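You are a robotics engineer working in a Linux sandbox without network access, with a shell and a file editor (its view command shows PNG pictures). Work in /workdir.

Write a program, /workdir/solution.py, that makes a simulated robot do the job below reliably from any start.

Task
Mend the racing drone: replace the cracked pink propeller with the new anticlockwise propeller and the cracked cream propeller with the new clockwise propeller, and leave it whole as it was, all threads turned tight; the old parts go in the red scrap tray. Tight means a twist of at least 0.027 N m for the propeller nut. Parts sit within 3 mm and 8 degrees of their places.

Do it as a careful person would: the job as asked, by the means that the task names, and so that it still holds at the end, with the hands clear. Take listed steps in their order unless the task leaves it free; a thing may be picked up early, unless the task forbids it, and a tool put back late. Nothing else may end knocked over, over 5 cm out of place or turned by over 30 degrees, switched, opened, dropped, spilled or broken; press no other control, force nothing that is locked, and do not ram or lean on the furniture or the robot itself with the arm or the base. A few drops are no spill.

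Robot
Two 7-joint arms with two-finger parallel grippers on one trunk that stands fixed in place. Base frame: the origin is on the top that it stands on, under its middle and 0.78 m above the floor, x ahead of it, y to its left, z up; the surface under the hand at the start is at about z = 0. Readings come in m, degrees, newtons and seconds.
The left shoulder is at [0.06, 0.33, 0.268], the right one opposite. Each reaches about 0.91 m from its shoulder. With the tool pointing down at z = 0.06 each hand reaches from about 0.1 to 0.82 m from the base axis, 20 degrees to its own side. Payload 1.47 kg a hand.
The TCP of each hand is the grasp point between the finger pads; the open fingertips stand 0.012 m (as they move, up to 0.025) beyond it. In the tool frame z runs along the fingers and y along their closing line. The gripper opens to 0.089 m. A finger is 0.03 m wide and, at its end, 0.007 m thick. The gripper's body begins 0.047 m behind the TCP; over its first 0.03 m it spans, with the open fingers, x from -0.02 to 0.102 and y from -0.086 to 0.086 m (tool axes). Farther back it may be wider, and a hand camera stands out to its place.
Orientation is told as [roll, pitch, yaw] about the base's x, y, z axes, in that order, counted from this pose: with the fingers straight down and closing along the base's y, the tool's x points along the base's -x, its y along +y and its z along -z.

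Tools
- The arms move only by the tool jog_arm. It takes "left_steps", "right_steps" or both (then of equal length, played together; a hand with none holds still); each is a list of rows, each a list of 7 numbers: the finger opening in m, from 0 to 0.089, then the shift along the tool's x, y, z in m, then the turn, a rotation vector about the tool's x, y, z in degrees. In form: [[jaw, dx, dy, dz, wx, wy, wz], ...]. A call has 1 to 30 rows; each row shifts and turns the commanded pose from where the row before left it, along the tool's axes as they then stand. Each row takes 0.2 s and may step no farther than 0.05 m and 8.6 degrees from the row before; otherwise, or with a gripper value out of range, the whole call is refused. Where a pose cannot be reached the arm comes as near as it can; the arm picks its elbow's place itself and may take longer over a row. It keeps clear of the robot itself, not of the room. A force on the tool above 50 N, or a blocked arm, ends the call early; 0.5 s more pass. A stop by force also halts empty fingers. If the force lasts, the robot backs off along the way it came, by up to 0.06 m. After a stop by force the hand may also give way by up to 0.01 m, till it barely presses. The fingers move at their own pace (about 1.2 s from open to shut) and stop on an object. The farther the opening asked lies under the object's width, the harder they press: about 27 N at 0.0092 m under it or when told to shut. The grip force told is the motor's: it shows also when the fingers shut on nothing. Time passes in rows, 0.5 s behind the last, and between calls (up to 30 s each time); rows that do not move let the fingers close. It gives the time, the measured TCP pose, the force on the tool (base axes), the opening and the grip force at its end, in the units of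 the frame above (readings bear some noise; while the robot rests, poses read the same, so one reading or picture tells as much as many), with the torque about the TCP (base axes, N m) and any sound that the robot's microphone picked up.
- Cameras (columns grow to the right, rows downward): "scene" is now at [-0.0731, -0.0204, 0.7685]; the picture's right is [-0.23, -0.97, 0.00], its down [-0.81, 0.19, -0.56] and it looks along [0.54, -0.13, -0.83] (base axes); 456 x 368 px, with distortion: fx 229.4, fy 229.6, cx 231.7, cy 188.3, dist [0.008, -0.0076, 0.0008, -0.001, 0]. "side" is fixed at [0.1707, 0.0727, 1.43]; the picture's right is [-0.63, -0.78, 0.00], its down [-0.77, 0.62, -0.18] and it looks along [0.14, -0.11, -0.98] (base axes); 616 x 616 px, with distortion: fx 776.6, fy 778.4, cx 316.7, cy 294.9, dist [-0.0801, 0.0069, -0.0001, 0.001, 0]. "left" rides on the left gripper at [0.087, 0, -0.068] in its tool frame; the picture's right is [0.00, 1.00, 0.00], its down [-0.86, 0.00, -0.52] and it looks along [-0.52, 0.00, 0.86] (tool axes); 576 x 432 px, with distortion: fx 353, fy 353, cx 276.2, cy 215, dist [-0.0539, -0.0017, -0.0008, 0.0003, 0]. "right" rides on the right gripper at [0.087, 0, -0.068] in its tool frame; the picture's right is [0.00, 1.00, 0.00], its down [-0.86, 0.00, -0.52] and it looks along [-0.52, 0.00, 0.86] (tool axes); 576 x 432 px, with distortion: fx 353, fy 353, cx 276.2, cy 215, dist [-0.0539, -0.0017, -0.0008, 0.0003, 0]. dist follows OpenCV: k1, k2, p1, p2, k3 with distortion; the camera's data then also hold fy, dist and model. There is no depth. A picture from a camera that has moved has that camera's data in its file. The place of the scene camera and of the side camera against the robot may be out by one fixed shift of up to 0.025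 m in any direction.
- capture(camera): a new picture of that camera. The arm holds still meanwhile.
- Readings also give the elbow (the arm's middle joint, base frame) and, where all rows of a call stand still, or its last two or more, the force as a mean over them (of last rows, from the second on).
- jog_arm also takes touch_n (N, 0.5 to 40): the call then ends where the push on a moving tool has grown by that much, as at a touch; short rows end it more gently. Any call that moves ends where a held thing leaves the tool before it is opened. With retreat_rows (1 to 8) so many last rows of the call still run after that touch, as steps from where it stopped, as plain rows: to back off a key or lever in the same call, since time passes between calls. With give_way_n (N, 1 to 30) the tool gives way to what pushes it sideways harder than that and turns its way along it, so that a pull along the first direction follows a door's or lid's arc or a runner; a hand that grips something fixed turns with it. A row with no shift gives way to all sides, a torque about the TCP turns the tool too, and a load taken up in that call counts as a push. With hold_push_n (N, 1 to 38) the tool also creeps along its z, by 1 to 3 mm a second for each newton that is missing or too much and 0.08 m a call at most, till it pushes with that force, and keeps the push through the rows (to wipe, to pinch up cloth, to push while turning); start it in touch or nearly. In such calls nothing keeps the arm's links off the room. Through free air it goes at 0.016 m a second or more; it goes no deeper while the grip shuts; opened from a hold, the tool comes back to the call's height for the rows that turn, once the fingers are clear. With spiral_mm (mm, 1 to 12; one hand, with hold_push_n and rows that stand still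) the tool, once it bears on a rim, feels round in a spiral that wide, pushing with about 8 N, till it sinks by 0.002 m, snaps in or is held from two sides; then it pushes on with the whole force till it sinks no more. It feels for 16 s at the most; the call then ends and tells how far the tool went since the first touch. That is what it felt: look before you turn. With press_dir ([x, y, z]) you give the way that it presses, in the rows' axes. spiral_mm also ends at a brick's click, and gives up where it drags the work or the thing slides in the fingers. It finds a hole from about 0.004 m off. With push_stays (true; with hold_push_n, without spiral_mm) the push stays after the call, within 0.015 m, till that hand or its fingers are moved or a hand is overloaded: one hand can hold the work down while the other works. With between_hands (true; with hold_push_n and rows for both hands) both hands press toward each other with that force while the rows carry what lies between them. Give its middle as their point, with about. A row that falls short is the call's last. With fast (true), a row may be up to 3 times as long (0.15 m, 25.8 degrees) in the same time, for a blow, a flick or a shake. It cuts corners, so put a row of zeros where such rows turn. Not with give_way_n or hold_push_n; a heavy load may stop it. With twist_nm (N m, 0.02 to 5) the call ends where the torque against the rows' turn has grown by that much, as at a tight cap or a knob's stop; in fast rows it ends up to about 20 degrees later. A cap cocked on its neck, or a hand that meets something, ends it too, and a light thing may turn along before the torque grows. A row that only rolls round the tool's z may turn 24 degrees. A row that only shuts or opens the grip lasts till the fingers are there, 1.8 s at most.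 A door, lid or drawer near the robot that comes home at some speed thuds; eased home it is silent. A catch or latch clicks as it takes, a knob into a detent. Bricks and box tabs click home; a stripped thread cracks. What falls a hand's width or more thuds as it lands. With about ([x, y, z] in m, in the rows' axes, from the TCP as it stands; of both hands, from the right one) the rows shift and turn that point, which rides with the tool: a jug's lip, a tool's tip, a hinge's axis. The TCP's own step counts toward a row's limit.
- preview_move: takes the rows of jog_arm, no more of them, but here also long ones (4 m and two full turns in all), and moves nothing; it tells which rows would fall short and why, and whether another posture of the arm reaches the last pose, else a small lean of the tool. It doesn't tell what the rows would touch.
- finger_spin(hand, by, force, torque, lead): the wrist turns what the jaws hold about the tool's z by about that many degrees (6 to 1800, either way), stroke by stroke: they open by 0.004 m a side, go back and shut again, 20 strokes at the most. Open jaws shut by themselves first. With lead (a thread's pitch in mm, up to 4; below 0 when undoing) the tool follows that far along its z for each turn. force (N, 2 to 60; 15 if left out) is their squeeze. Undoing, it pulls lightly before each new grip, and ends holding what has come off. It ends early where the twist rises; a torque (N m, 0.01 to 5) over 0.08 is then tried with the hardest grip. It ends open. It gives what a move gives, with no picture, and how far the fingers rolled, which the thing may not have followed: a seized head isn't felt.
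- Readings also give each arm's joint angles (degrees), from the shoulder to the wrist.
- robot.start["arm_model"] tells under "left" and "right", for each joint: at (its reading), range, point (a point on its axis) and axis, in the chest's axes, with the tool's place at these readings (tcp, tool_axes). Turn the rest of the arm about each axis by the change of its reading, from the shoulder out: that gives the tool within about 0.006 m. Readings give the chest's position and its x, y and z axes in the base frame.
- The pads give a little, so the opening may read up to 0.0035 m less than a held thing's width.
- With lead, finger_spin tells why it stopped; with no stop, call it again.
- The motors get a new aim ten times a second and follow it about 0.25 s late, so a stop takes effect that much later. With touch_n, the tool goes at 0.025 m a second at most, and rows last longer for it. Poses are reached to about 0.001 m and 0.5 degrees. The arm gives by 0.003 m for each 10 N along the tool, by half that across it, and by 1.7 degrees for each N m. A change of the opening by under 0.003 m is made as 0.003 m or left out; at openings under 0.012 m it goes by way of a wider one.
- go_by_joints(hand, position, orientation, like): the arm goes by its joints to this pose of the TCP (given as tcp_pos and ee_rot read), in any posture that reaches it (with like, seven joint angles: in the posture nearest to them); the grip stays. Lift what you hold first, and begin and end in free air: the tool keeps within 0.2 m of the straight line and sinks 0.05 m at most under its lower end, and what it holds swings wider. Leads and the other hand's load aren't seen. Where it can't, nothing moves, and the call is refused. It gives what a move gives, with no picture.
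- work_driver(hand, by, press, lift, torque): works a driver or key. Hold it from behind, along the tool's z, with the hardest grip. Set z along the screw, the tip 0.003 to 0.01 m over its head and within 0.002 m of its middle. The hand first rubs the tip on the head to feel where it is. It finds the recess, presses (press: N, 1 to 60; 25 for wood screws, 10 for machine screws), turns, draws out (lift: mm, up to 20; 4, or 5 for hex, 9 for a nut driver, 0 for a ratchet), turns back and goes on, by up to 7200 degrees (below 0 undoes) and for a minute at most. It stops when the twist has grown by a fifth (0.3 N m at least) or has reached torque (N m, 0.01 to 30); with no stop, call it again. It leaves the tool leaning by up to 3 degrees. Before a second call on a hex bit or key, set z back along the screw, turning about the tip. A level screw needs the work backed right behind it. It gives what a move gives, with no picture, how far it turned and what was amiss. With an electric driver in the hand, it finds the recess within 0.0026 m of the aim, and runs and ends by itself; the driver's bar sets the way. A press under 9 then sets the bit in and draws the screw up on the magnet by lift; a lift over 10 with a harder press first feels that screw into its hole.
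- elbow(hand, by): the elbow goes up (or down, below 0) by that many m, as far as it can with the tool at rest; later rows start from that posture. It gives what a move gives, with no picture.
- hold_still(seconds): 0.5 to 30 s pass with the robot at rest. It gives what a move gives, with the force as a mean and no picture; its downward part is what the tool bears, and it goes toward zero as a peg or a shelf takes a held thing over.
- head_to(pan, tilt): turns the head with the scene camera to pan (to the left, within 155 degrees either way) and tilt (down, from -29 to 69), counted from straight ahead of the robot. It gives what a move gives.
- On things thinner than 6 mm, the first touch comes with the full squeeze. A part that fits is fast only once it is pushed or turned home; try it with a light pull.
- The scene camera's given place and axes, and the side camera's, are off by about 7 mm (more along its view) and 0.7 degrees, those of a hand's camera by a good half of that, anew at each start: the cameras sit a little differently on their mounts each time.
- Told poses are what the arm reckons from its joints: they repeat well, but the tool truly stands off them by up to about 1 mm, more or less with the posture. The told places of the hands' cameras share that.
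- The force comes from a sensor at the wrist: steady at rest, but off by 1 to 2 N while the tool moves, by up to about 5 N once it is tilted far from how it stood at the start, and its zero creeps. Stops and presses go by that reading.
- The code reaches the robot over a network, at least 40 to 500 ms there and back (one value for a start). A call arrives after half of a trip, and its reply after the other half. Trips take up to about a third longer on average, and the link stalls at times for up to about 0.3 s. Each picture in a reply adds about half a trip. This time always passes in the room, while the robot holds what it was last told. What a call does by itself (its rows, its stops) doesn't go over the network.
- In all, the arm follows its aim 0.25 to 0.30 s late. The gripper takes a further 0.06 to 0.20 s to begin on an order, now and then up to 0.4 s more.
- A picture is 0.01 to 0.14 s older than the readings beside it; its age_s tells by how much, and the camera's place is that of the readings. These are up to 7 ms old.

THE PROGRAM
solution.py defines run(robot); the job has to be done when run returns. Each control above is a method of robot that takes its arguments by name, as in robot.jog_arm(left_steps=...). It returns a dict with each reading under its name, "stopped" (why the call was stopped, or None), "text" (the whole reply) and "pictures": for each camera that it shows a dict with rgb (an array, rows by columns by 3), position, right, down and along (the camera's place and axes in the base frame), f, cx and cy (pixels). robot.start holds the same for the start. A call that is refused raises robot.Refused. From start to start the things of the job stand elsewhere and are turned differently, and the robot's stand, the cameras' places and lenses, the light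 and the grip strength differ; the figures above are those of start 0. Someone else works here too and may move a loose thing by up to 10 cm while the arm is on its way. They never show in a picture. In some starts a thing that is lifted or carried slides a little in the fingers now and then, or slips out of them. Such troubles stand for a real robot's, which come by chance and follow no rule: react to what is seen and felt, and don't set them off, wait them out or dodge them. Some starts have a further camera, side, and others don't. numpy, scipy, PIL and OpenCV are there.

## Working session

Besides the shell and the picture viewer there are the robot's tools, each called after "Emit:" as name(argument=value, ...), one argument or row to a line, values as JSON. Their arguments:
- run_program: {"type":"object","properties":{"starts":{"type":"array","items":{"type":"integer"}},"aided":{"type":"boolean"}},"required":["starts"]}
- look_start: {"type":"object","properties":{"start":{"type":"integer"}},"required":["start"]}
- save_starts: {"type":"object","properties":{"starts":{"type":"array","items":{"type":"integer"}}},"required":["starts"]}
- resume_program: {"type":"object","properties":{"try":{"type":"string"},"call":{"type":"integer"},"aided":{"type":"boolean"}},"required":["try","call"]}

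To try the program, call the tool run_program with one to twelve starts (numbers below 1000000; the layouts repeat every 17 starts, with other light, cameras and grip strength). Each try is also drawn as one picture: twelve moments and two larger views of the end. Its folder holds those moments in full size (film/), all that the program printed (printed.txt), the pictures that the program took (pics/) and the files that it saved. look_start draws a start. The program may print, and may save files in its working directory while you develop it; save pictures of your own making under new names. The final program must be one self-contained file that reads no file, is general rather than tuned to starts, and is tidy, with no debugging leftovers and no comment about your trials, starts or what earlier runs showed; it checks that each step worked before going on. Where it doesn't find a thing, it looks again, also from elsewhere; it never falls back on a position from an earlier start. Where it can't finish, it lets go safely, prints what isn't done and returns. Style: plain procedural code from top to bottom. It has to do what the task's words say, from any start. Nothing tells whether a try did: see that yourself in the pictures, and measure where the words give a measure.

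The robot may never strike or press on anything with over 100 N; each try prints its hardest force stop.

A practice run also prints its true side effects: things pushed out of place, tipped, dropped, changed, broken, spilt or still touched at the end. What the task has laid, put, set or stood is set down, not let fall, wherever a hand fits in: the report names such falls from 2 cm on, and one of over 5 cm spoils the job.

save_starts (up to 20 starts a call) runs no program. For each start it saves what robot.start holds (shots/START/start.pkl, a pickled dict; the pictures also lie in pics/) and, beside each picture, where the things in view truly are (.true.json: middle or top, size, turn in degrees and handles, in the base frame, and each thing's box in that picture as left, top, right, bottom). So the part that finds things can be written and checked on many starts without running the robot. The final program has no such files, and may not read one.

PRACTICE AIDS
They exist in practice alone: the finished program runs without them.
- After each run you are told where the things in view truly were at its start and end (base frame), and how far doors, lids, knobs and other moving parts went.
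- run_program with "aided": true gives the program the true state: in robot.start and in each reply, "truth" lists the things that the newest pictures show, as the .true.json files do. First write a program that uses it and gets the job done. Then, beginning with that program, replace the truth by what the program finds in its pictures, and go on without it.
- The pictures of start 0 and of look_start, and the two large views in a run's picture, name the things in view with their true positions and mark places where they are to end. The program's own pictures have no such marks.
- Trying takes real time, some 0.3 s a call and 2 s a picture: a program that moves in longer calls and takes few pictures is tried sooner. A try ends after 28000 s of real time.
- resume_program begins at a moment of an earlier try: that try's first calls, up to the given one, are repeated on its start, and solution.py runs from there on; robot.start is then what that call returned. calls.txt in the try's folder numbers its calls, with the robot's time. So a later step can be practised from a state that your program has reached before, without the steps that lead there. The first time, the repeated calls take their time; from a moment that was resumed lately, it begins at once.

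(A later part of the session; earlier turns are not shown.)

Emit:
run_program(
  starts=[0],
)

```text
start 0: the program ran to its end; ended at 24 s after 27 calls; force stops 0; side effects: none; picture: runs/002_start0/film.png
truly, at the start (base frame, m): clockwise propeller middle [0.461, -0.05, 0.035], turned -90.0 degrees; anticlockwise propeller middle [0.52, 0.27, 0.024], turned -70.0 degrees; anticlockwise propeller middle [0.332, -0.046, 0.035], turned -90.0 degrees; clockwise propeller middle [0.561, 0.146, 0.024], turned -70.0 degrees; propeller nut middle [0.472, -0.056, 0.041], turned -90.0 degrees; propeller nut middle [0.473, -0.234, 0.041], turned -90.0 degrees; propeller nut middle [0.336, -0.058, 0.041], turned -90.0 degrees; propeller nut middle [0.339, -0.237, 0.041], turned -90.0 degrees; cracked pink propeller middle [0.483, -0.238, 0.035], turned -90.0 degrees; cracked cream propeller middle [0.346, -0.228, 0.035], turned -90.0 degrees; red scrap tray top [0.295, -0.505, 0.004], turned -90.0 degrees; soldering iron middle [0.663, -0.542, 0.113], turned -91.0 degrees; red scrap tray middle [0.295, -0.505, 0.013], turned -90.0 degrees; soldering iron cord middle [0.485, -0.627, 0.037]; coiled cable middle [0.688, -0.394, 0.467], turned -4.0 degrees; drinking glass middle [0.605, -0.438, 0.052], turned -90.0 degrees
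truly, at the end (base frame, m): clockwise propeller middle [0.461, -0.05, 0.035], turned -90.0 degrees; anticlockwise propeller middle [0.52, 0.27, 0.024], turned -70.0 degrees; anticlockwise propeller middle [0.332, -0.046, 0.035], turned -90.0 degrees; clockwise propeller middle [0.561, 0.146, 0.024], turned -70.0 degrees; propeller nut middle [0.472, -0.056, 0.041], turned -90.0 degrees; propeller nut middle [0.473, -0.234, 0.041], turned -90.0 degrees; propeller nut middle [0.336, -0.058, 0.041], turned -90.0 degrees; propeller nut middle [0.339, -0.237, 0.041], turned -90.0 degrees; cracked pink propeller middle [0.483, -0.238, 0.035], turned -90.0 degrees; cracked cream propeller middle [0.346, -0.228, 0.035], turned -90.0 degrees; red scrap tray top [0.295, -0.505, 0.004], turned -90.0 degrees; propeller stand middle [0.521, 0.199, 0.015], turned -70.0 degrees; front left motor middle [0.339, -0.237, 0.022], turned to -0.0 degrees (shut 0.0, open 360.0); first screw box lid middle [0.555, 0.012, 0.01], turned to -0.0 degrees (shut 0.0, open 150.0); battery connector middle [0.415, -0.11, 0.055], turned to 67.1 degrees (shut 0.0, open 82.0); racing drone middle [0.403, -0.147, 0.047], turned -90.0 degrees
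truly, parts that move: battery connector turns from 0 (shut) to 82 (open) degrees: 67.1 at the start, 67.1 to 67.1 on the way, 67.1 at the end; front left motor turns from 0 (shut) to 360 (open) degrees: -0 at the start, -0 to -0 on the way, -0 at the end; rear left motor turns from 0 (shut) to 360 (open) degrees: -0 at the start, -0 to -0 on the way, -0 at the end; rear right motor turns from 0 (shut) to 360 (open) degrees: -0 at the start, -0 to -0 on the way, -0 at the end; front right motor turns from 0 (shut) to 360 (open) degrees: -0 at the start, -0 to -0 on the way, -0 at the end; first screw box lid turns from 0 (shut) to 150 (open) degrees: -0 at the start, -0 to -0 on the way, -0 at the end; second screw box lid turns from 0 (shut) to 150 (open) degrees: -0 at the start, -0 to -0 on the way, -0 at the end
ight_grasp_force: 0.0
right_joint angles: [-59.9, -25.0, 30.4, 124.2, 12.6, 78.1, 145.5]
right_elbow: [0.0411, -0.245, 0.5531]
left joints allow a turn about the tool's z of: [10.0, -350.0]
chest position: [0.0002, -0.0001, 0.2681]
chest axes: [[1.0, 0.0001, 0.0], [-0.0001, 1.0, 0.0], [0.0, 0.0, 1.0]]
head pan, tilt: [-13.2, 56.2]
dict_keys(['stopped', 'text', 't', 'left_tcp_pos', 'left_ee_rot', 'left_ft_force', 'left_torque', 'left_width', 'left_grasp_force', 'left_joint angles', 'left_elbow', 'right_tcp_pos', 'right_ee_rot', 'right_ft_force', 'right_torque', 'right_width', 'right_grasp_force', 'right_joint angles', 'right_elbow', "left joints allow a turn about the tool's z of", 'chest position', 'chest axes', 'head pan, tilt', 'pictures']) dict_keys([])
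taken
dict_keys(['stopped', 'text', 'taken', 'pictures'])
 t 4.1 right [0.4001, -0.2335, 0.2204] [-0.2, 0.1, 0.0] F [-0.4, 0.1, 0.1] T [-0.01, -0.07, -0.01] w 0.0889 g 0.1 j [-46.5, -39.2, 53.0, 138.0, 32.0, 71.4, 168.0] stop None
 t 5.8 right [0.4733, -0.2331, 0.1206] [0.4, 0.2, 0.1] F [0.2, -0.1, 0.3] T [0.02, 0.02, 0.0] w 0.0889 g 0.0 j [-80.6, -32.9, 89.6, 132.8, 41.6, 55.7, 162.2] stop None
 t 8.3 right [0.4733, -0.2352, 0.0842] [-0.3, -0.3, 0.0] F [0.3, 0.1, -0.1] T [-0.02, 0.05, -0.01] w 0.0203 g 0.1 j [-86.3, -33.9, 97.9, 134.6, 45.6, 50.0, 160.0] stop None
 t 9.7 right [0.4733, -0.2353, 0.0842] [-0.3, -0.3, 0.0] F [0.4, 0.1, -0.2] T [-0.01, 0.05, -0.01] w 0.0 g 19.5 j [-86.3, -33.9, 97.9, 134.6, 45.6, 50.0, 160.0] stop None
 t 12.8 right [0.3382, -0.2368, 0.1194] [-0.2, -0.1, 0.1] F [-0.1, -0.2, -0.2] T [0.02, -0.01, 0.0] w 0.02 g 0.1 j [-41.2, -48.5, 60.9, 157.2, 47.8, 61.8, 161.4] stop None
 t 13.9 right [0.3392, -0.2366, 0.0855] [-0.2, 0.2, 0.1] F [0.2, 0.3, 0.0] T [-0.04, 0.03, 0.0] w 0.02 g 0.0 j [-44.3, -43.3, 68.3, 158.7, 51.5, 54.3, 160.4] stop None
 t 16.8 left [0.5099, 0.2756, 0.12] [0.0, 0.3, 0.0] F [0.2, -0.2, 0.2] T [0.02, 0.04, 0.0] w 0.0889 g 0.0 j [10.8, 5.7, -3.9, 129.3, 0.6, 45.4, -173.6] stop None
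 t 18.6 left [0.51, 0.2745, 0.065] [-0.1, -0.2, 0.0] F [0.1, -0.3, 0.1] T [0.03, 0.02, 0.0] w 0.04 g 0.1 j [10.4, 12.2, -3.4, 131.9, 1.4, 35.7, -174.1] stop None
 t 21.4 left [0.555, 0.153, 0.1185] [0.0, 0.1, 0.2] F [0.3, -0.3, -0.1] T [0.04, 0.06, -0.01] w 0.04 g 0.1 j [17.4, 17.9, 2.4, 112.8, -1.0, 49.4, -159.5] stop None
 t 22.7 left [0.5548, 0.1527, 0.066] [0.1, 0.2, 0.2] F [0.3, -0.3, 0.2] T [0.04, 0.05, 0.0] w 0.04 g 0.0 j [17.1, 23.3, 2.7, 114.8, -1.7, 42.1, -158.9] stop None
```

```bash
cd /workdir; ls runs/002_start0 runs/002_start0/pics; head -30 runs/002_start0/printed.txt; cat > dev/mont.py <<'EOF'
import sys, cv2, numpy as np, pickle
def load(f):
    if f.endswith('.pkl'): return pickle.load(open(f,'rb'))['rgb'][:,:,::-1].copy()
    return cv2.imread(f)
def mont(files, out, cols=2, crop=None, scale=1.0, gamma=1.0):
    ims=[]
    for f in files:
        im=load(f) if isinstance(f,str) else f
        if crop: im=im[crop[1]:crop[3],crop[0]:crop[2]]
        im=cv2.resize(im,None,fx=scale,fy=scale,interpolation=cv2.INTER_CUBIC)
        if gamma!=1: im=(255*(im/255.)**gamma).astype(np.uint8)
        if isinstance(f,str): cv2.putText(im,f.split('/')[-1][:-4],(4,16),0,0.5,(0,255,255),1)
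        ims.append(im)
    H=max(i.shape[0] for i in ims); W=max(i.shape[1] for i in ims)
    ims=[cv2.copyMakeBorder(i,0,H-i.shape[0],0,W-i.shape[1],0) for i in ims]
    while len(ims)%cols: ims.append(ims[0]*0)
    cv2.imwrite(out,np.vstack([np.hstack(ims[i:i+cols]) for i in range(0,len(ims),cols)]))
if __name__=='__main__':
    import argparse
    a=argparse.ArgumentParser(); a.add_argument('files',nargs='+'); a.add_argument('-o',default='/workdir/view/m.png'); a.add_argument('-c',type=int,default=2); a.add_argument('--crop',type=int,nargs=4); a.add_argument('-s',type=float,default=1); a.add_argument('-g',type=float,default=1)
    a=a.parse_args(); mont(a.files,a.o,a.c,a.crop,a.s,a.g)
EOF
cd runs/002_start0; python3 ../../dev/mont.py r0.pkl r1.pkl r2.pkl r5.pkl l0.pkl l3.pkl
```

```text
runs/002_start0:
calls.txt
film
film.png
l0.pkl
l1.pkl
l2.pkl
l3.pkl
pics
printed.txt
r0.pkl
r1.pkl
r2.pkl
r3.pkl
r4.pkl
r5.pkl
solution.py

runs/002_start0/pics:
000_left.json
000_left.png
000_right.json
000_right.png
000_scene.json
000_scene.png
000_side.json
000_side.png
002_scene.json
002_scene.png
004_right.json
004_right.png
006_right.json
006_right.png
010_right.json
010_right.png
012_right.json
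012_right.png
016_right.json
016_right.png
018_right.json
018_right.png
021_left.json
021_left.png
024_left.json
024_left.png
027_left.json
027_left.png
029_left.json
029_left.png
 t 1.9 left [0.4499, 0.2202, 0.2498] [-0.1, 0.1, -0.1] F [0.5, -0.4, 0.3] T [0.06, 0.08, 0.01] w 0.0889 g 0.0 j [14.8, -13.1, 0.8, 127.1, 0.3, 66.1, -164.6] stop None
t: 1.9
left_tcp_pos: [0.4499, 0.2202, 0.2498]
left_ee_rot: [-0.1, 0.1, -0.1]
left_ft_force: [0.5, -0.4, 0.3]
left_torque: [0.06, 0.08, 0.01]
left_width: 0.0889
left_grasp_force: 0.0
left_joint angles: [14.8, -13.1, 0.8, 127.1, 0.3, 66.1, -164.6]
left_elbow: [0.0448, 0.333, 0.5649]
right_tcp_pos: [0.4022, -0.4732, 0.3085]
right_ee_rot: [0.0, 0.1, 0.0]
right_ft_force: [-0.2, 0.0, 0.1]
right_torque: [-0.01, -0.02, 0.0]
right_width: 0.0889
right_grasp_force: 0.0
right_joint angles: [-59.9, -25.0, 30.4, 124.2, 12.6, 78.1, 145.5]
right_elbow: [0.0411, -0.245, 0.5531]
left joints allow a turn about the tool's z of: [10.0, -350.0]
chest position: [0.0002, -0.0001, 0.2681]
chest axes: [[1.0, 0.0001, 0.0], [-0.0001, 1.0, 0.0], [0.0, 0.0, 1.0]]
head pan, tilt: [-13.2, 56.2]
dict_keys(['stopped', 'text', 't', 'left_tcp_pos', 'left_ee_rot', 'left_ft_force', 'left_torque', 'left_width', 'left_grasp_force', 'left_joint angles', 'left_elbow', 'right_tcp_pos', 'right_ee_rot', 'right_ft_force', 'right_torque', 'right_width', 'right_grasp_force', 'right_joint angles', 'right_elbow', "left joints allow a turn about the tool's z of", 'chest position', 'chest axes', 'head pan, tilt', 'pictures']) dict_keys([])
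taken
dict_keys(['stopped', 'text', 'taken', 'pictures'])
 t 4.1 right [0.4001, -0.2335, 0.2204] [-0.2, 0.1, 0.0] F [-0.4, 0.1, 0.1] T [-0.01, -0.07, -0.01] w 0.0889 g 0.1 j [-46.5, -39.2, 53.0, 138.0, 32.0, 71.4, 168.0] stop None
 t 5.8 right [0.4733, -0.2331, 0.1206] [0.4, 0.2, 0.1] F [0.2, -0.1, 0.3] T [0.02, 0.02, 0.0] w 0.0889 g 0.0 j [-80.6, -32.9, 89.6, 132.8, 41.6, 55.7, 162.2] stop None
 t 8.3 right [0.4733, -0.2352, 0.0842] [-0.3, -0.3, 0.0] F [0.3, 0.1, -0.1] T [-0.02, 0.05, -0.01] w 0.0203 g 0.1 j [-86.3, -33.9, 97.9, 134.6, 45.6, 50.0, 160.0] stop None
 t 9.7 right [0.4733, -0.2353, 0.0842] [-0.3, -0.3, 0.0] F [0.4, 0.1, -0.2] T [-0.01, 0.05, -0.01] w 0.0 g 19.5 j [-86.3, -33.9, 97.9, 134.6, 45.6, 50.0, 160.0] stop None
 t 12.8 right [0.3382, -0.2368, 0.1194] [-0.2, -0.1, 0.1] F [-0.1, -0.2, -0.2] T [0.02, -0.01, 0.0] w 0.02 g 0.1 j [-41.2, -48.5, 60.9, 157.2, 47.8, 61.8, 161.4] stop None
```

View /workdir/view/m.png

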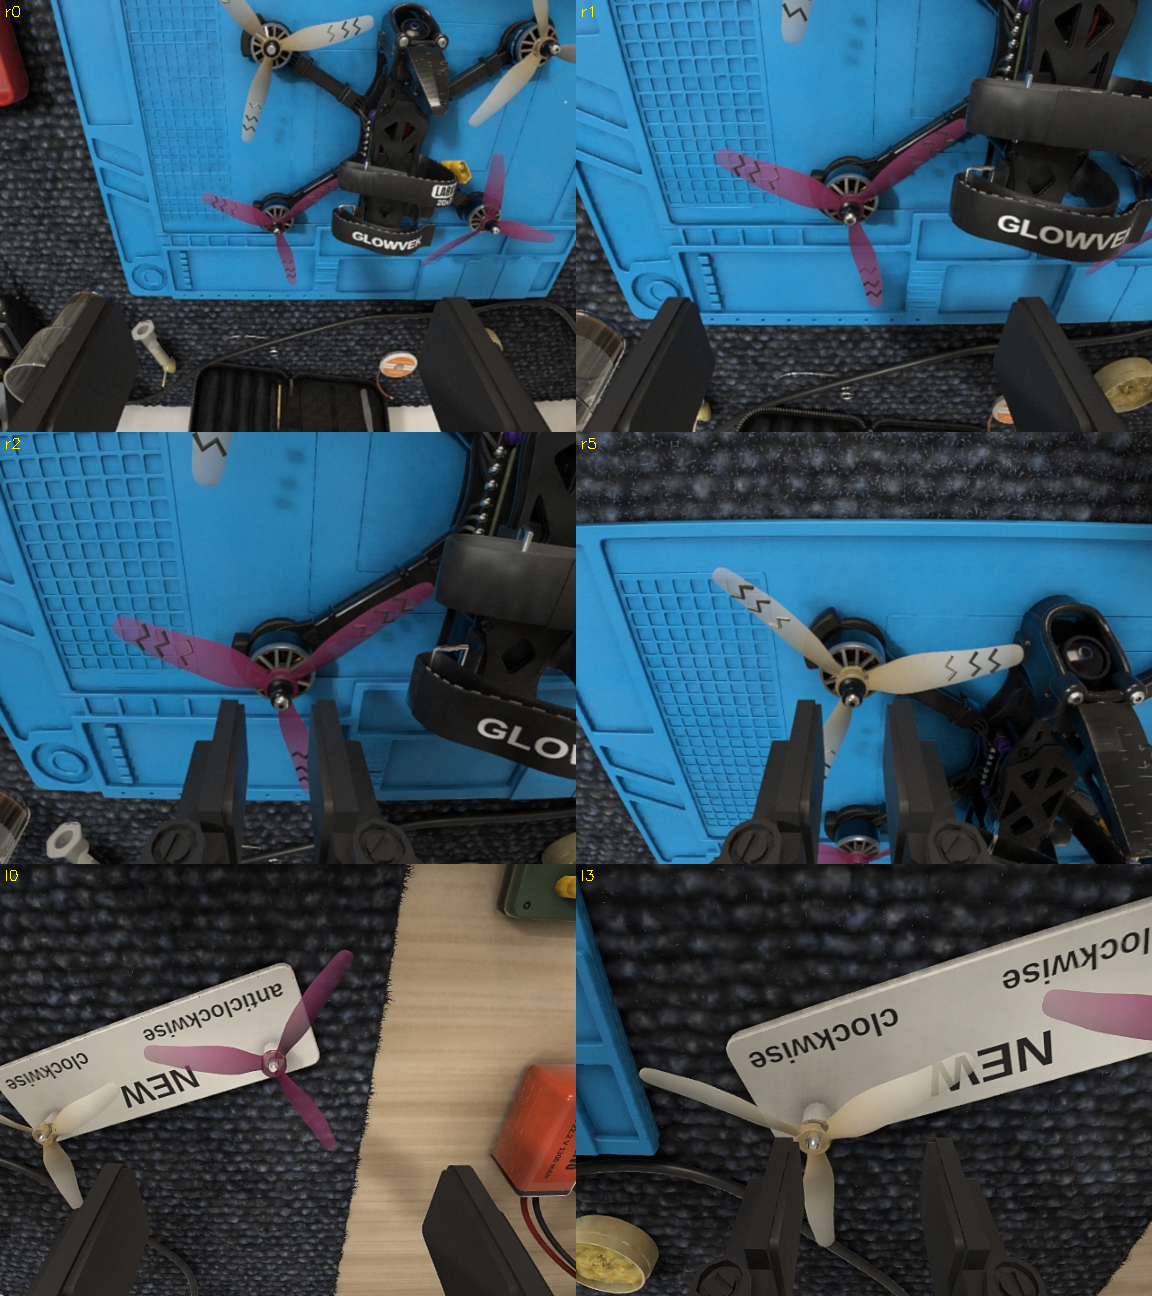

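```bash
cd /workdir/runs/002_start0; python3 - <<'EOF'
import sys; sys.path.insert(0,'/workdir/dev')
from mont import *
def c(f,x,y,r=60): 
    im=load(f)[y-r:y+r,x-r:x+r]; return (255*(im/255.)**0.7).astype(np.uint8)
mont([c('r2.pkl',278,250),c('r5.pkl',276,250),c('l1.pkl',275,270),c('l3.pkl',238,270),c('r3.pkl',278,290),c('l0.pkl',275,198)],'/workdir/view/m.png',3,None,4)
EOF
```

```text
(no output)
```

View /workdir/view/m.png

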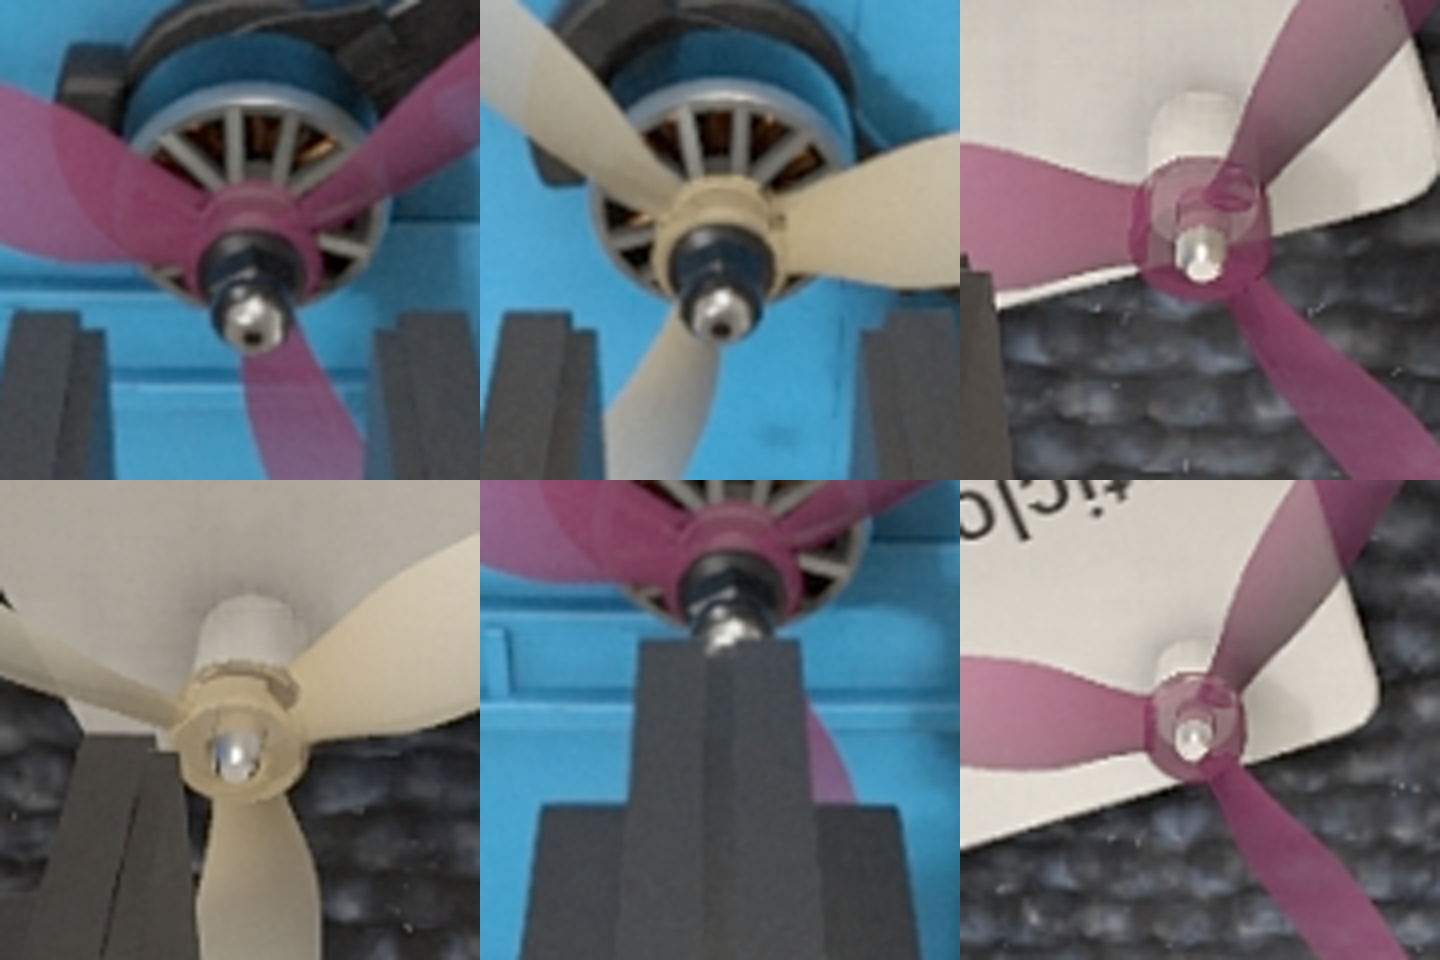

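```bash
cd /workdir && cat > dev/lib0.py <<'EOF'
import numpy as np, cv2, pickle, time
from scipy.spatial.transform import Rotation as Rot
R0 = np.diag([-1.0, 1.0, -1.0])
S = {}
def rotm(rpy):
    if np.shape(rpy) == (3,3): return np.array(rpy)
    return Rot.from_euler('xyz', rpy, degrees=True).as_matrix() @ R0
def note(r, tag=''):
    S['last'] = r
    return r
def pose(h):
    r = S['last']
    return np.array(r[h+'_tcp_pos']), rotm(r[h+'_ee_rot'])
def sync(h): S['cmd'][h] = pose(h)
def show(h, tag='', j=False):
    r = S['last']
    print(tag, 't', r['t'], h[0], r[h+'_tcp_pos'], r[h+'_ee_rot'], 'F', r[h+'_ft_force'], 'T', r[h+'_torque'], 'w', r[h+'_width'], 'g', r[h+'_grasp_force'], r[h+'_joint angles'] if j else '', r['stopped'] or '')
def extra(r):
    skip = ('t:', 'left_', 'right_', 'chest', 'head pan')
    print('   >>', ' | '.join(l for l in r['text'].split('\n') if not l.startswith(skip)))
def rows_to(h, p, rpy, jaw, step=0.04, ang=8.0):
    p0, Ra = S['cmd'][h]
    Rb = rotm(rpy)
    rv = Rot.from_matrix(Ra.T @ Rb).as_rotvec(degrees=True)
    d = np.array(p) - p0
    n = int(max(1, np.ceil(np.linalg.norm(d)/step), np.ceil(np.linalg.norm(rv)/ang)))
    rows = []
    R = Ra
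    for i in range(n):
        rows.append([jaw, *(R.T @ d / n), *(rv/n)])
        R = R @ Rot.from_rotvec(rv/n, degrees=True).as_matrix()
    return [[float(x) for x in r] for r in rows]
def move(h, p, rpy, jaw=None, step=0.04, **kw):
    if jaw is None: jaw = S['jaw'][h]
    S['jaw'][h] = jaw
    rows = rows_to(h, p, rpy, jaw, step)
    S['cmd'][h] = (np.array(p, float), rotm(rpy))
    for i in range(0, len(rows), 30):
        r = note(S['robot'].jog_arm(**{h+'_steps': rows[i:i+30]}, **kw))
        if r['stopped']:
            sync(h); break
    return r
def grip(h, jaw):
    S['jaw'][h] = jaw
    return note(S['robot'].jog_arm(**{h+'_steps': [[jaw,0,0,0,0,0,0]]}))
def still(s=0.5): return note(S['robot'].hold_still(seconds=s))
def snap(cam, name=None):
    r = S['robot'].capture(camera=cam)
    pic = dict(r['pictures'][cam])
    if name:
        pic['reading'] = {k: v for k, v in S['last'].items() if k not in ('pictures',)}
        pic['truth'] = r.get('truth')
        pickle.dump(pic, open(name+'.pkl', 'wb'))
    return pic
def init(robot):
    S['robot'] = robot; note(robot.start)
    S['jaw'] = {h: min(0.089, robot.start[h+'_width']) for h in ('left', 'right')}
    S['cmd'] = {h: pose(h) for h in ('left', 'right')}
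EOF
cat > dev/e2.py <<'EOF'
def run(robot):
    init(robot)
    h='right'
    r = move('left', [0.45, 0.22, 0.25], [0,0,0]); show('left'); still(); show('left')
    move(h, [0.40, -0.32, 0.10], [0,0,0]); show(h,'a'); still(); show(h); still(); show(h)
    for jaw in (0.0, 0.012, 0.02, 0.03, 0.045):
        grip(h, jaw)
        move(h, [0.40, -0.32, 0.04], [0,0,0]); show(h,'pre'); still(); show(h)
        r = move(h, [0.40, -0.32, 0.01], [0,0,0], step=0.001, touch_n=2); show(h, 'touch %g'%jaw); extra(r); still(); show(h)
        move(h, [0.40, -0.32, 0.05], [0,0,0]); still(); show(h,'up')
    move(h, [0.40, -0.32, 0.10], [0,0,0], jaw=0.016)
    move(h, [0.473, -0.234, 0.10], [0,0,0]); show(h); still(); show(h)
    for d in (0.0003,0.0006,0.0009):
        move(h, [0.473+d, -0.234, 0.10], [0,0,0]); show(h, 'small')
    move(h, [0.473, -0.234, 0.10], [0,0,0]); show(h); still(); show(h)
    r = move(h, [0.473, -0.234, 0.075], [0,0,0]); show(h)
    r = move(h, [0.473, -0.234, 0.055], [0,0,0], step=0.001, touch_n=2); show(h, 'touch prop'); still(); show(h); snap(h,'a0')
EOF
cat dev/lib0.py dev/e2.py > solution.py
```

```text
(no output)
```

Emit:
run_program(
  starts=[0],
)

```text
start 0: the program ran to its end; ended at 72 s after 52 calls; force stops 0; side effects: pr cracked rr is still touched; picture: runs/003_start0/film.png
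truly, at the start (base frame, m): clockwise propeller middle [0.461, -0.05, 0.035], turned -90.0 degrees; anticlockwise propeller middle [0.52, 0.27, 0.024], turned -70.0 degrees; anticlockwise propeller middle [0.332, -0.046, 0.035], turned -90.0 degrees; clockwise propeller middle [0.561, 0.146, 0.024], turned -70.0 degrees; propeller nut middle [0.472, -0.056, 0.041], turned -90.0 degrees; propeller nut middle [0.473, -0.234, 0.041], turned -90.0 degrees; propeller nut middle [0.336, -0.058, 0.041], turned -90.0 degrees; propeller nut middle [0.339, -0.237, 0.041], turned -90.0 degrees; cracked pink propeller middle [0.483, -0.238, 0.035], turned -90.0 degrees; cracked cream propeller middle [0.346, -0.228, 0.035], turned -90.0 degrees; red scrap tray top [0.295, -0.505, 0.004], turned -90.0 degrees; soldering iron middle [0.663, -0.542, 0.113], turned -91.0 degrees; red scrap tray middle [0.295, -0.505, 0.013], turned -90.0 degrees; soldering iron cord middle [0.485, -0.627, 0.037]; coiled cable middle [0.688, -0.394, 0.467], turned -4.0 degrees; drinking glass middle [0.605, -0.438, 0.052], turned -90.0 degrees
truly, at the end (base frame, m): clockwise propeller middle [0.461, -0.05, 0.035], turned -90.0 degrees; anticlockwise propeller middle [0.52, 0.27, 0.024], turned -70.0 degrees; anticlockwise propeller middle [0.332, -0.046, 0.035], turned -90.0 degrees; clockwise propeller middle [0.561, 0.146, 0.024], turned -70.0 degrees; propeller nut middle [0.472, -0.056, 0.041], turned -90.0 degrees; propeller nut middle [0.473, -0.234, 0.041], turned -90.0 degrees; propeller nut middle [0.336, -0.058, 0.041], turned -90.0 degrees; cracked pink propeller middle [0.483, -0.238, 0.035], turned -90.0 degrees; cracked cream propeller middle [0.346, -0.228, 0.035], turned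 -90.0 degrees; red scrap tray top [0.295, -0.505, 0.004], turned -90.0 degrees; rear left motor middle [0.473, -0.234, 0.022], turned to -0.5 degrees (shut 0.0, open 360.0); silicone repair mat middle [0.433, -0.166, 0.004], turned -90.0 degrees; racing drone middle [0.403, -0.147, 0.047], turned -90.0 degrees; battery connector middle [0.415, -0.11, 0.055], turned to 67.1 degrees (shut 0.0, open 82.0); front left motor middle [0.339, -0.237, 0.022], turned to 0.0 degrees (shut 0.0, open 360.0); rear right motor middle [0.472, -0.056, 0.022], turned to -0.0 degrees (shut 0.0, open 360.0)
truly, parts that move: front left motor turns from 0 (shut) to 360 (open) degrees: -0 at the start, -0 to -0 on the way, 0 at the end; rear left motor turns from 0 (shut) to 360 (open) degrees: -0 at the start, -0.6 to -0 on the way, -0.5 at the end; battery connector turns from 0 (shut) to 82 (open) degrees: 67.1 at the start, 67.1 to 67.1 on the way, 67.1 at the end; rear right motor turns from 0 (shut) to 360 (open) degrees: -0 at the start, -0 to -0 on the way, -0 at the end
along as the tool got
 t 45.9 r [0.4004, -0.3198, 0.0295] [-0.1, -0.1, 0.0] F [0.2, -0.2, 0.6] T [0.01, -0.02, 0.0] w 0.0299 g 0.3  
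up t 47.8 r [0.3996, -0.3197, 0.0495] [0.0, -0.1, 0.0] F [-0.3, 0.0, -0.1] T [0.0, -0.05, -0.01] w 0.0299 g 0.0  
pre t 50.0 r [0.3999, -0.32, 0.0398] [0.0, -0.1, 0.0] F [0.1, -0.2, -0.1] T [0.02, 0.01, -0.01] w 0.0447 g 0.1  
 t 51.1 r [0.3998, -0.3201, 0.0399] [0.0, -0.1, 0.0] F [0.0, 0.0, -0.3] T [0.0, 0.01, 0.0] w 0.0447 g 0.0  
touch 0.045 t 54.4 r [0.3996, -0.32, 0.0286] [0.0, -0.1, 0.0] F [0.0, -0.1, 0.0] T [0.02, -0.01, 0.0] w 0.0447 g 0.1  stopped in row 13 (right hand): the force on the tool changed by as much as was asked; the commanded pose now lies on the row's line, as far along as the tool got
   >> right joints allow a turn about the tool's z of: [40.0, -350.0] | stopped in row 13 (right hand): the force on the tool changed by as much as was asked; the commanded pose now lies on the row's line, as far along as the tool got
 t 55.5 r [0.3996, -0.32, 0.0286] [0.0, -0.1, 0.0] F [0.0, -0.2, 0.0] T [0.02, -0.03, 0.01] w 0.0447 g 0.0  
up t 57.4 r [0.3999, -0.3201, 0.0497] [0.0, -0.1, 0.0] F [-0.1, 0.1, -0.4] T [-0.02, -0.01, 0.0] w 0.0447 g 0.0  
 t 60.5 r [0.473, -0.2343, 0.0996] [-0.1, 0.0, 0.0] F [-0.1, 0.0, -0.5] T [-0.01, -0.01, 0.0] w 0.0161 g 0.1  
 t 61.6 r [0.4729, -0.2344, 0.0996] [0.0, -0.1, 0.0] F [-0.2, 0.0, -0.3] T [-0.01, -0.03, 0.0] w 0.0161 g 0.1  
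small t 62.5 r [0.4729, -0.2344, 0.0996] [0.0, -0.1, 0.0] F [0.0, 0.1, -0.3] T [-0.02, 0.0, 0.0] w 0.0161 g 0.0  
small t 63.4 r [0.4729, -0.2344, 0.0996] [0.0, -0.1, 0.0] F [0.0, 0.1, -0.4] T [-0.02, 0.0, 0.0] w 0.0161 g 0.1  
small t 64.2 r [0.4737, -0.2344, 0.0995] [0.0, -0.1, 0.0] F [-0.1, 0.0, -0.3] T [-0.01, -0.01, 0.0] w 0.0161 g 0.0  
 t 65.1 r [0.4731, -0.2343, 0.0995] [0.0, -0.1, 0.0] F [-0.3, 0.0, -0.4] T [-0.02, -0.06, 0.0] w 0.0161 g 0.0  
 t 66.2 r [0.4732, -0.2343, 0.0995] [0.0, -0.1, 0.0] F [-0.1, 0.0, -0.2] T [-0.01, -0.02, 0.0] w 0.0161 g 0.0  
 t 67.1 r [0.4726, -0.2342, 0.0746] [-0.1, 0.0, 0.0] F [-0.4, 0.0, -0.2] T [0.0, -0.07, 0.01] w 0.0161 g 0.2  
touch prop t 70.3 r [0.4731, -0.2337, 0.064] [0.0, -0.1, 0.0] F [-0.1, 0.0, 0.3] T [0.01, -0.02, 0.0] w 0.0161 g 0.0  stopped in row 13 (right hand): the force on the tool changed by as much as was asked; the commanded pose now lies on the row's line, as far along as the tool got
 t 71.4 r [0.473, -0.2338, 0.064] [0.0, -0.1, 0.0] F [-0.3, -0.1, 0.3] T [0.01, -0.04, 0.0] w 0.0161 g 0.0
```

```bash
cd /workdir; d=$(ls -d runs/* | tail -1); echo $d; cat $d/printed.txt; tail -5 $d/calls.txt
```

```text
runs/003_start0
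 t 1.9 l [0.4499, 0.2202, 0.2498] [-0.1, 0.1, -0.1] F [0.5, -0.4, 0.3] T [0.06, 0.08, 0.01] w 0.0889 g 0.0  
 t 3.0 l [0.45, 0.2196, 0.2498] [0.0, 0.1, -0.1] F [0.3, 0.0, 0.1] T [-0.01, 0.05, 0.0] w 0.0889 g 0.1  
a t 5.2 r [0.3993, -0.3193, 0.0999] [0.0, 0.1, 0.0] F [0.3, 0.0, 0.2] T [0.0, 0.03, -0.01] w 0.0889 g 0.0  
 t 6.3 r [0.3996, -0.3196, 0.1002] [0.0, 0.1, 0.0] F [0.3, 0.0, 0.0] T [-0.01, 0.03, -0.01] w 0.0889 g 0.1  
 t 7.4 r [0.3996, -0.3196, 0.1002] [0.0, 0.1, 0.0] F [0.3, 0.1, 0.2] T [-0.01, 0.04, 0.0] w 0.0889 g 0.0  
pre t 10.6 r [0.4005, -0.3189, 0.0403] [0.0, 0.1, 0.0] F [0.5, -0.2, 0.1] T [0.04, 0.07, 0.0] w 0.0 g 20.4  
 t 11.7 r [0.4003, -0.3193, 0.0401] [0.0, 0.1, 0.0] F [0.4, -0.2, 0.1] T [0.03, 0.05, 0.0] w 0.0 g 20.3  
touch 0 t 15.3 r [0.4004, -0.3201, 0.0275] [0.0, 0.1, 0.0] F [-0.2, -0.4, 0.9] T [-0.05, -0.04, -0.02] w 0.0 g 20.7  stopped in row 15 (right hand): the force on the tool changed by as much as was asked; the commanded pose now lies on the row's line, as far along as the tool got
   >> right joints allow a turn about the tool's z of: [40.0, -350.0] | stopped in row 15 (right hand): the force on the tool changed by as much as was asked; the commanded pose now lies on the row's line, as far along as the tool got
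 t 16.4 r [0.4003, -0.32, 0.0275] [0.0, 0.0, 0.0] F [0.1, 0.0, 0.7] T [-0.05, -0.03, 0.0] w 0.0 g 21.1  
up t 18.4 r [0.3998, -0.3192, 0.0497] [0.0, 0.1, 0.0] F [0.0, 0.0, -0.2] T [0.0, 0.0, -0.01] w 0.0 g 20.6  
pre t 20.6 r [0.3992, -0.3193, 0.0399] [0.0, 0.1, 0.0] F [0.1, 0.3, -0.1] T [-0.05, 0.01, -0.01] w 0.012 g 0.0  
 t 21.7 r [0.399, -0.3193, 0.0399] [0.0, 0.0, 0.0] F [0.2, 0.3, -0.1] T [-0.04, 0.03, -0.01] w 0.012 g 0.1  
touch 0.012 t 25.3 r [0.4004, -0.3193, 0.0283] [0.0, 0.1, 0.0] F [-0.2, 0.3, 0.3] T [-0.01, -0.02, 0.0] w 0.012 g 0.2  stopped in row 14 (right hand): the force on the tool changed by as much as was asked; the commanded pose now lies on the row's line, as far along as the tool got
   >> right joints allow a turn about the tool's z of: [40.0, -350.0] | stopped in row 14 (right hand): the force on the tool changed by as much as was asked; the commanded pose now lies on the row's line, as far along as the tool got
 t 26.4 r [0.4003, -0.3194, 0.0283] [0.0, 0.0, 0.0] F [0.0, 0.3, 0.2] T [0.0, -0.05, 0.0] w 0.012 g 0.1  
up t 28.5 r [0.3991, -0.3203, 0.0497] [0.0, -0.1, 0.0] F [0.1, -0.2, -0.1] T [0.02, 0.01, -0.01] w 0.012 g 0.1  
pre t 30.7 r [0.3995, -0.3201, 0.0397] [0.0, -0.1, 0.0] F [0.1, -0.2, 0.3] T [0.03, 0.02, 0.0] w 0.02 g 0.1  
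 t 31.8 r [0.3995, -0.3203, 0.0398] [0.0, -0.1, 0.0] F [-0.1, -0.1, 0.3] T [0.02, -0.01, -0.01] w 0.02 g 0.0  
touch 0.02 t 35.2 r [0.3992, -0.3202, 0.0281] [0.0, -0.1, 0.0] F [0.3, -0.1, 0.0] T [0.02, -0.01, -0.01] w 0.02 g 0.2  stopped in row 13 (right hand): the force on the tool changed by as much as was asked; the commanded pose now lies on the row's line, as far along as the tool got
   >> right joints allow a turn about the tool's z of: [40.0, -350.0] | stopped in row 13 (right hand): the force on the tool changed by as much as was asked; the commanded pose now lies on the row's line, as far along as the tool got
 t 36.3 r [0.3991, -0.3202, 0.0281] [0.0, -0.1, 0.0] F [0.4, -0.1, 0.0] T [0.02, 0.0, 0.0] w 0.02 g 0.0  
up t 38.3 r [0.4001, -0.3195, 0.0499] [0.0, -0.1, 0.0] F [-0.3, 0.0, 0.1] T [-0.01, -0.04, -0.01] w 0.02 g 0.1  
pre t 40.4 r [0.4001, -0.3198, 0.0405] [0.0, -0.1, 0.0] F [-0.3, 0.0, 0.1] T [0.0, -0.05, 0.0] w 0.0299 g 0.0  
 t 41.5 r [0.4001, -0.32, 0.0406] [0.0, -0.1, 0.0] F [-0.4, 0.0, -0.1] T [0.0, -0.05, -0.01] w 0.0299 g 0.0  
touch 0.03 t 44.7 r [0.4004, -0.3198, 0.0295] [-0.1, -0.1, 0.0] F [0.0, -0.2, 0.5] T [0.02, 0.01, 0.0] w 0.0299 g 0.1  stopped in row 13 (right hand): the force on the tool changed by as much as was asked; the commanded pose now lies on the row's line, as far along as the tool got
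   >> right joints allow a turn about the tool's z of: [40.0, -350.0] | stopped in row 13 (right hand): the force on the tool changed by as much as was asked; the commanded pose now lies on the row's line, as far along as the tool got
 t 45.9 r [0.4004, -0.3198, 0.0295] [-0.1, -0.1, 0.0] F [0.2, -0.2, 0.6] T [0.01, -0.02, 0.0] w 0.0299 g 0.3  
up t 47.8 r [0.3996, -0.3197, 0.0495] [0.0, -0.1, 0.0] F [-0.3, 0.0, -0.1] T [0.0, -0.05, -0.01] w 0.0299 g 0.0  
pre t 50.0 r [0.3999, -0.32, 0.0398] [0.0, -0.1, 0.0] F [0.1, -0.2, -0.1] T [0.02, 0.01, -0.01] w 0.0447 g 0.1  
 t 51.1 r [0.3998, -0.3201, 0.0399] [0.0, -0.1, 0.0] F [0.0, 0.0, -0.3] T [0.0, 0.01, 0.0] w 0.0447 g 0.0  
touch 0.045 t 54.4 r [0.3996, -0.32, 0.0286] [0.0, -0.1, 0.0] F [0.0, -0.1, 0.0] T [0.02, -0.01, 0.0] w 0.0447 g 0.1  stopped in row 13 (right hand): the force on the tool changed by as much as was asked; the commanded pose now lies on the row's line, as far along as the tool got
   >> right joints allow a turn about the tool's z of: [40.0, -350.0] | stopped in row 13 (right hand): the force on the tool changed by as much as was asked; the commanded pose now lies on the row's line, as far along as the tool got
 t 55.5 r [0.3996, -0.32, 0.0286] [0.0, -0.1, 0.0] F [0.0, -0.2, 0.0] T [0.02, -0.03, 0.01] w 0.0447 g 0.0  
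up t 57.4 r [0.3999, -0.3201, 0.0497] [0.0, -0.1, 0.0] F [-0.1, 0.1, -0.4] T [-0.02, -0.01, 0.0] w 0.0447 g 0.0  
 t 60.5 r [0.473, -0.2343, 0.0996] [-0.1, 0.0, 0.0] F [-0.1, 0.0, -0.5] T [-0.01, -0.01, 0.0] w 0.0161 g 0.1  
 t 61.6 r [0.4729, -0.2344, 0.0996] [0.0, -0.1, 0.0] F [-0.2, 0.0, -0.3] T [-0.01, -0.03, 0.0] w 0.0161 g 0.1  
small t 62.5 r [0.4729, -0.2344, 0.0996] [0.0, -0.1, 0.0] F [0.0, 0.1, -0.3] T [-0.02, 0.0, 0.0] w 0.0161 g 0.0  
small t 63.4 r [0.4729, -0.2344, 0.0996] [0.0, -0.1, 0.0] F [0.0, 0.1, -0.4] T [-0.02, 0.0, 0.0] w 0.0161 g 0.1  
small t 64.2 r [0.4737, -0.2344, 0.0995] [0.0, -0.1, 0.0] F [-0.1, 0.0, -0.3] T [-0.01, -0.01, 0.0] w 0.0161 g 0.0  
 t 65.1 r [0.4731, -0.2343, 0.0995] [0.0, -0.1, 0.0] F [-0.3, 0.0, -0.4] T [-0.02, -0.06, 0.0] w 0.0161 g 0.0  
 t 66.2 r [0.4732, -0.2343, 0.0995] [0.0, -0.1, 0.0] F [-0.1, 0.0, -0.2] T [-0.01, -0.02, 0.0] w 0.0161 g 0.0  
 t 67.1 r [0.4726, -0.2342, 0.0746] [-0.1, 0.0, 0.0] F [-0.4, 0.0, -0.2] T [0.0, -0.07, 0.01] w 0.0161 g 0.2  
touch prop t 70.3 r [0.4731, -0.2337, 0.064] [0.0, -0.1, 0.0] F [-0.1, 0.0, 0.3] T [0.01, -0.02, 0.0] w 0.0161 g 0.0  stopped in row 13 (right hand): the force on the tool changed by as much as was asked; the commanded pose now lies on the row's line, as far along as the tool got
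 t 71.4 r [0.473, -0.2338, 0.064] [0.0, -0.1, 0.0] F [-0.3, -0.1, 0.3] T [0.01, -0.04, 0.0] w 0.0161 g 0.0  
48 66.2 s hold_still
49 67.1 s jog_arm
50 70.3 s jog_arm
51 71.4 s hold_still
52 71.5 s capture
```

```bash
cd /workdir && cat > dev/e3.py <<'EOF'
def run(robot):
    init(robot)
    h='right'
    move(h, [0.473, -0.234, 0.065], [0,0,0]); show(h)
    grip(h, 0.004); show(h,'grip'); snap(h,'a0')
    for i in range(2):
        r = note(robot.finger_spin(hand=h, by=-360, lead=-0.8)); show(h,'spin',True); extra(r); snap(h,'a%d'%(i+1))
EOF
cat dev/lib0.py dev/e3.py > solution.py
```

```text
(no output)
```

Emit:
resume_program(
  try="003_start0",
  call=52,
)

```text
start 0: the program ran to its end; ended at 100 s after 7 calls; force stops 0; side effects: motor rr is still touched; picture: runs/004_start0/film.png
truly, at the start (base frame, m): clockwise propeller middle [0.461, -0.05, 0.035], turned -90.0 degrees; anticlockwise propeller middle [0.52, 0.27, 0.024], turned -70.0 degrees; anticlockwise propeller middle [0.332, -0.046, 0.035], turned -90.0 degrees; clockwise propeller middle [0.561, 0.146, 0.024], turned -70.0 degrees; propeller nut middle [0.472, -0.056, 0.041], turned -90.0 degrees; propeller nut middle [0.473, -0.234, 0.041], turned -90.0 degrees; propeller nut middle [0.336, -0.058, 0.041], turned -90.0 degrees; propeller nut middle [0.339, -0.237, 0.041], turned -90.0 degrees; cracked pink propeller middle [0.483, -0.238, 0.035], turned -90.0 degrees; cracked cream propeller middle [0.346, -0.228, 0.035], turned -90.0 degrees; red scrap tray top [0.295, -0.505, 0.004], turned -90.0 degrees; soldering iron middle [0.663, -0.542, 0.113], turned -91.0 degrees; red scrap tray middle [0.295, -0.505, 0.013], turned -90.0 degrees; soldering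 iron cord middle [0.485, -0.627, 0.037]; coiled cable middle [0.688, -0.394, 0.467], turned -4.0 degrees; drinking glass middle [0.605, -0.438, 0.052], turned -90.0 degrees
truly, at the end (base frame, m): clockwise propeller middle [0.461, -0.049, 0.035], turned -90.0 degrees; anticlockwise propeller middle [0.52, 0.27, 0.024], turned -70.0 degrees; anticlockwise propeller middle [0.332, -0.046, 0.035], turned -90.0 degrees; clockwise propeller middle [0.561, 0.146, 0.024], turned -70.0 degrees; propeller nut middle [0.471, -0.056, 0.041], turned -90.0 degrees; propeller nut middle [0.474, -0.234, 0.041], turned -126.0 degrees; propeller nut middle [0.335, -0.059, 0.041], turned -90.0 degrees; cracked pink propeller middle [0.479, -0.243, 0.035], turned -126.0 degrees; cracked cream propeller middle [0.347, -0.229, 0.035], turned -90.0 degrees; red scrap tray top [0.295, -0.505, 0.004], turned -90.0 degrees; rear left motor middle [0.474, -0.234, 0.022], turned to 324.1 degrees (shut 0.0, open 360.0); silicone repair mat middle [0.433, -0.166, 0.004], turned -90.0 degrees; racing drone middle [0.403, -0.147, 0.047], turned -90.0 degrees; battery connector middle [0.415, -0.11, 0.055], turned to 67.1 degrees (shut 0.0, open 82.0); front left motor middle [0.34, -0.238, 0.022], turned to 0.0 degrees (shut 0.0, open 360.0); rear right motor middle [0.471, -0.056, 0.022], turned to -0.0 degrees (shut 0.0, open 360.0)
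truly, parts that move: front left motor turns from 0 (shut) to 360 (open) degrees: -0 at the start, -0 to -0 on the way, 0 at the end; rear left motor turns from 0 (shut) to 360 (open) degrees: -0 at the start, -0.8 to 324.1 on the way, 324.1 at the end; battery connector turns from 0 (shut) to 82 (open) degrees: 67.1 at the start, 67.1 to 67.1 on the way, 67.1 at the end; rear right motor turns from 0 (shut) to 360 (open) degrees: -0 at the start, -0 to -0 on the way, -0 at the end
 t 72.5 r [0.4728, -0.235, 0.0652] [0.1, 0.3, 0.0] F [0.0, -0.1, -0.1] T [0.0, 0.0, 0.0] w 0.0161 g 0.0  
grip t 73.8 r [0.4726, -0.2345, 0.065] [0.1, 0.4, 0.0] F [-0.1, 0.3, -0.3] T [0.0, -0.02, 0.01] w 0.0091 g 19.3  
spin t 84.2 r [0.4732, -0.2338, 0.0692] [0.0, 0.5, -49.9] F [-1.0, 1.4, -2.8] T [0.07, -0.01, 0.0] w 0.0091 g 18.8 [-123.6, -9.9, 137.1, 137.5, 12.2, 36.0, -126.2] it has come off its thread and is still held
   >> fingers rolled: -310.0 | strokes: 2 | stopped: it has come off its thread and is still held
spin t 100.3 r [0.4736, -0.2344, 0.071] [-0.3, -0.3, 160.2] F [-0.3, -0.2, 0.6] T [0.01, -0.02, 0.0] w 0.0 g 22.3 [-91.2, -29.9, 103.8, 135.0, 43.0, 46.1, 1.5] the grip shut on nothing
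   >> fingers rolled: -30.0 | strokes: 1 | stopped: the grip shut on nothing
```

```bash
cd /workdir; ls runs/004_start0/film; python3 -c "
import cv2
print(cv2.imread('runs/004_start0/film.png').shape)
import glob
for f in sorted(glob.glob('runs/004_start0/film/*'))[:2]: print(f, cv2.imread(f).shape)"
```

```text
00_0s.png
01_5s.png
02_16s.png
03_22s.png
04_35s.png
05_40s.png
06_51s.png
07_56s.png
08_67s.png
09_72s.png
10_100s.png
11_100s.png
(1000, 1280, 3)
runs/004_start0/film/00_0s.png (400, 640, 3)
runs/004_start0/film/01_5s.png (400, 640, 3)
```

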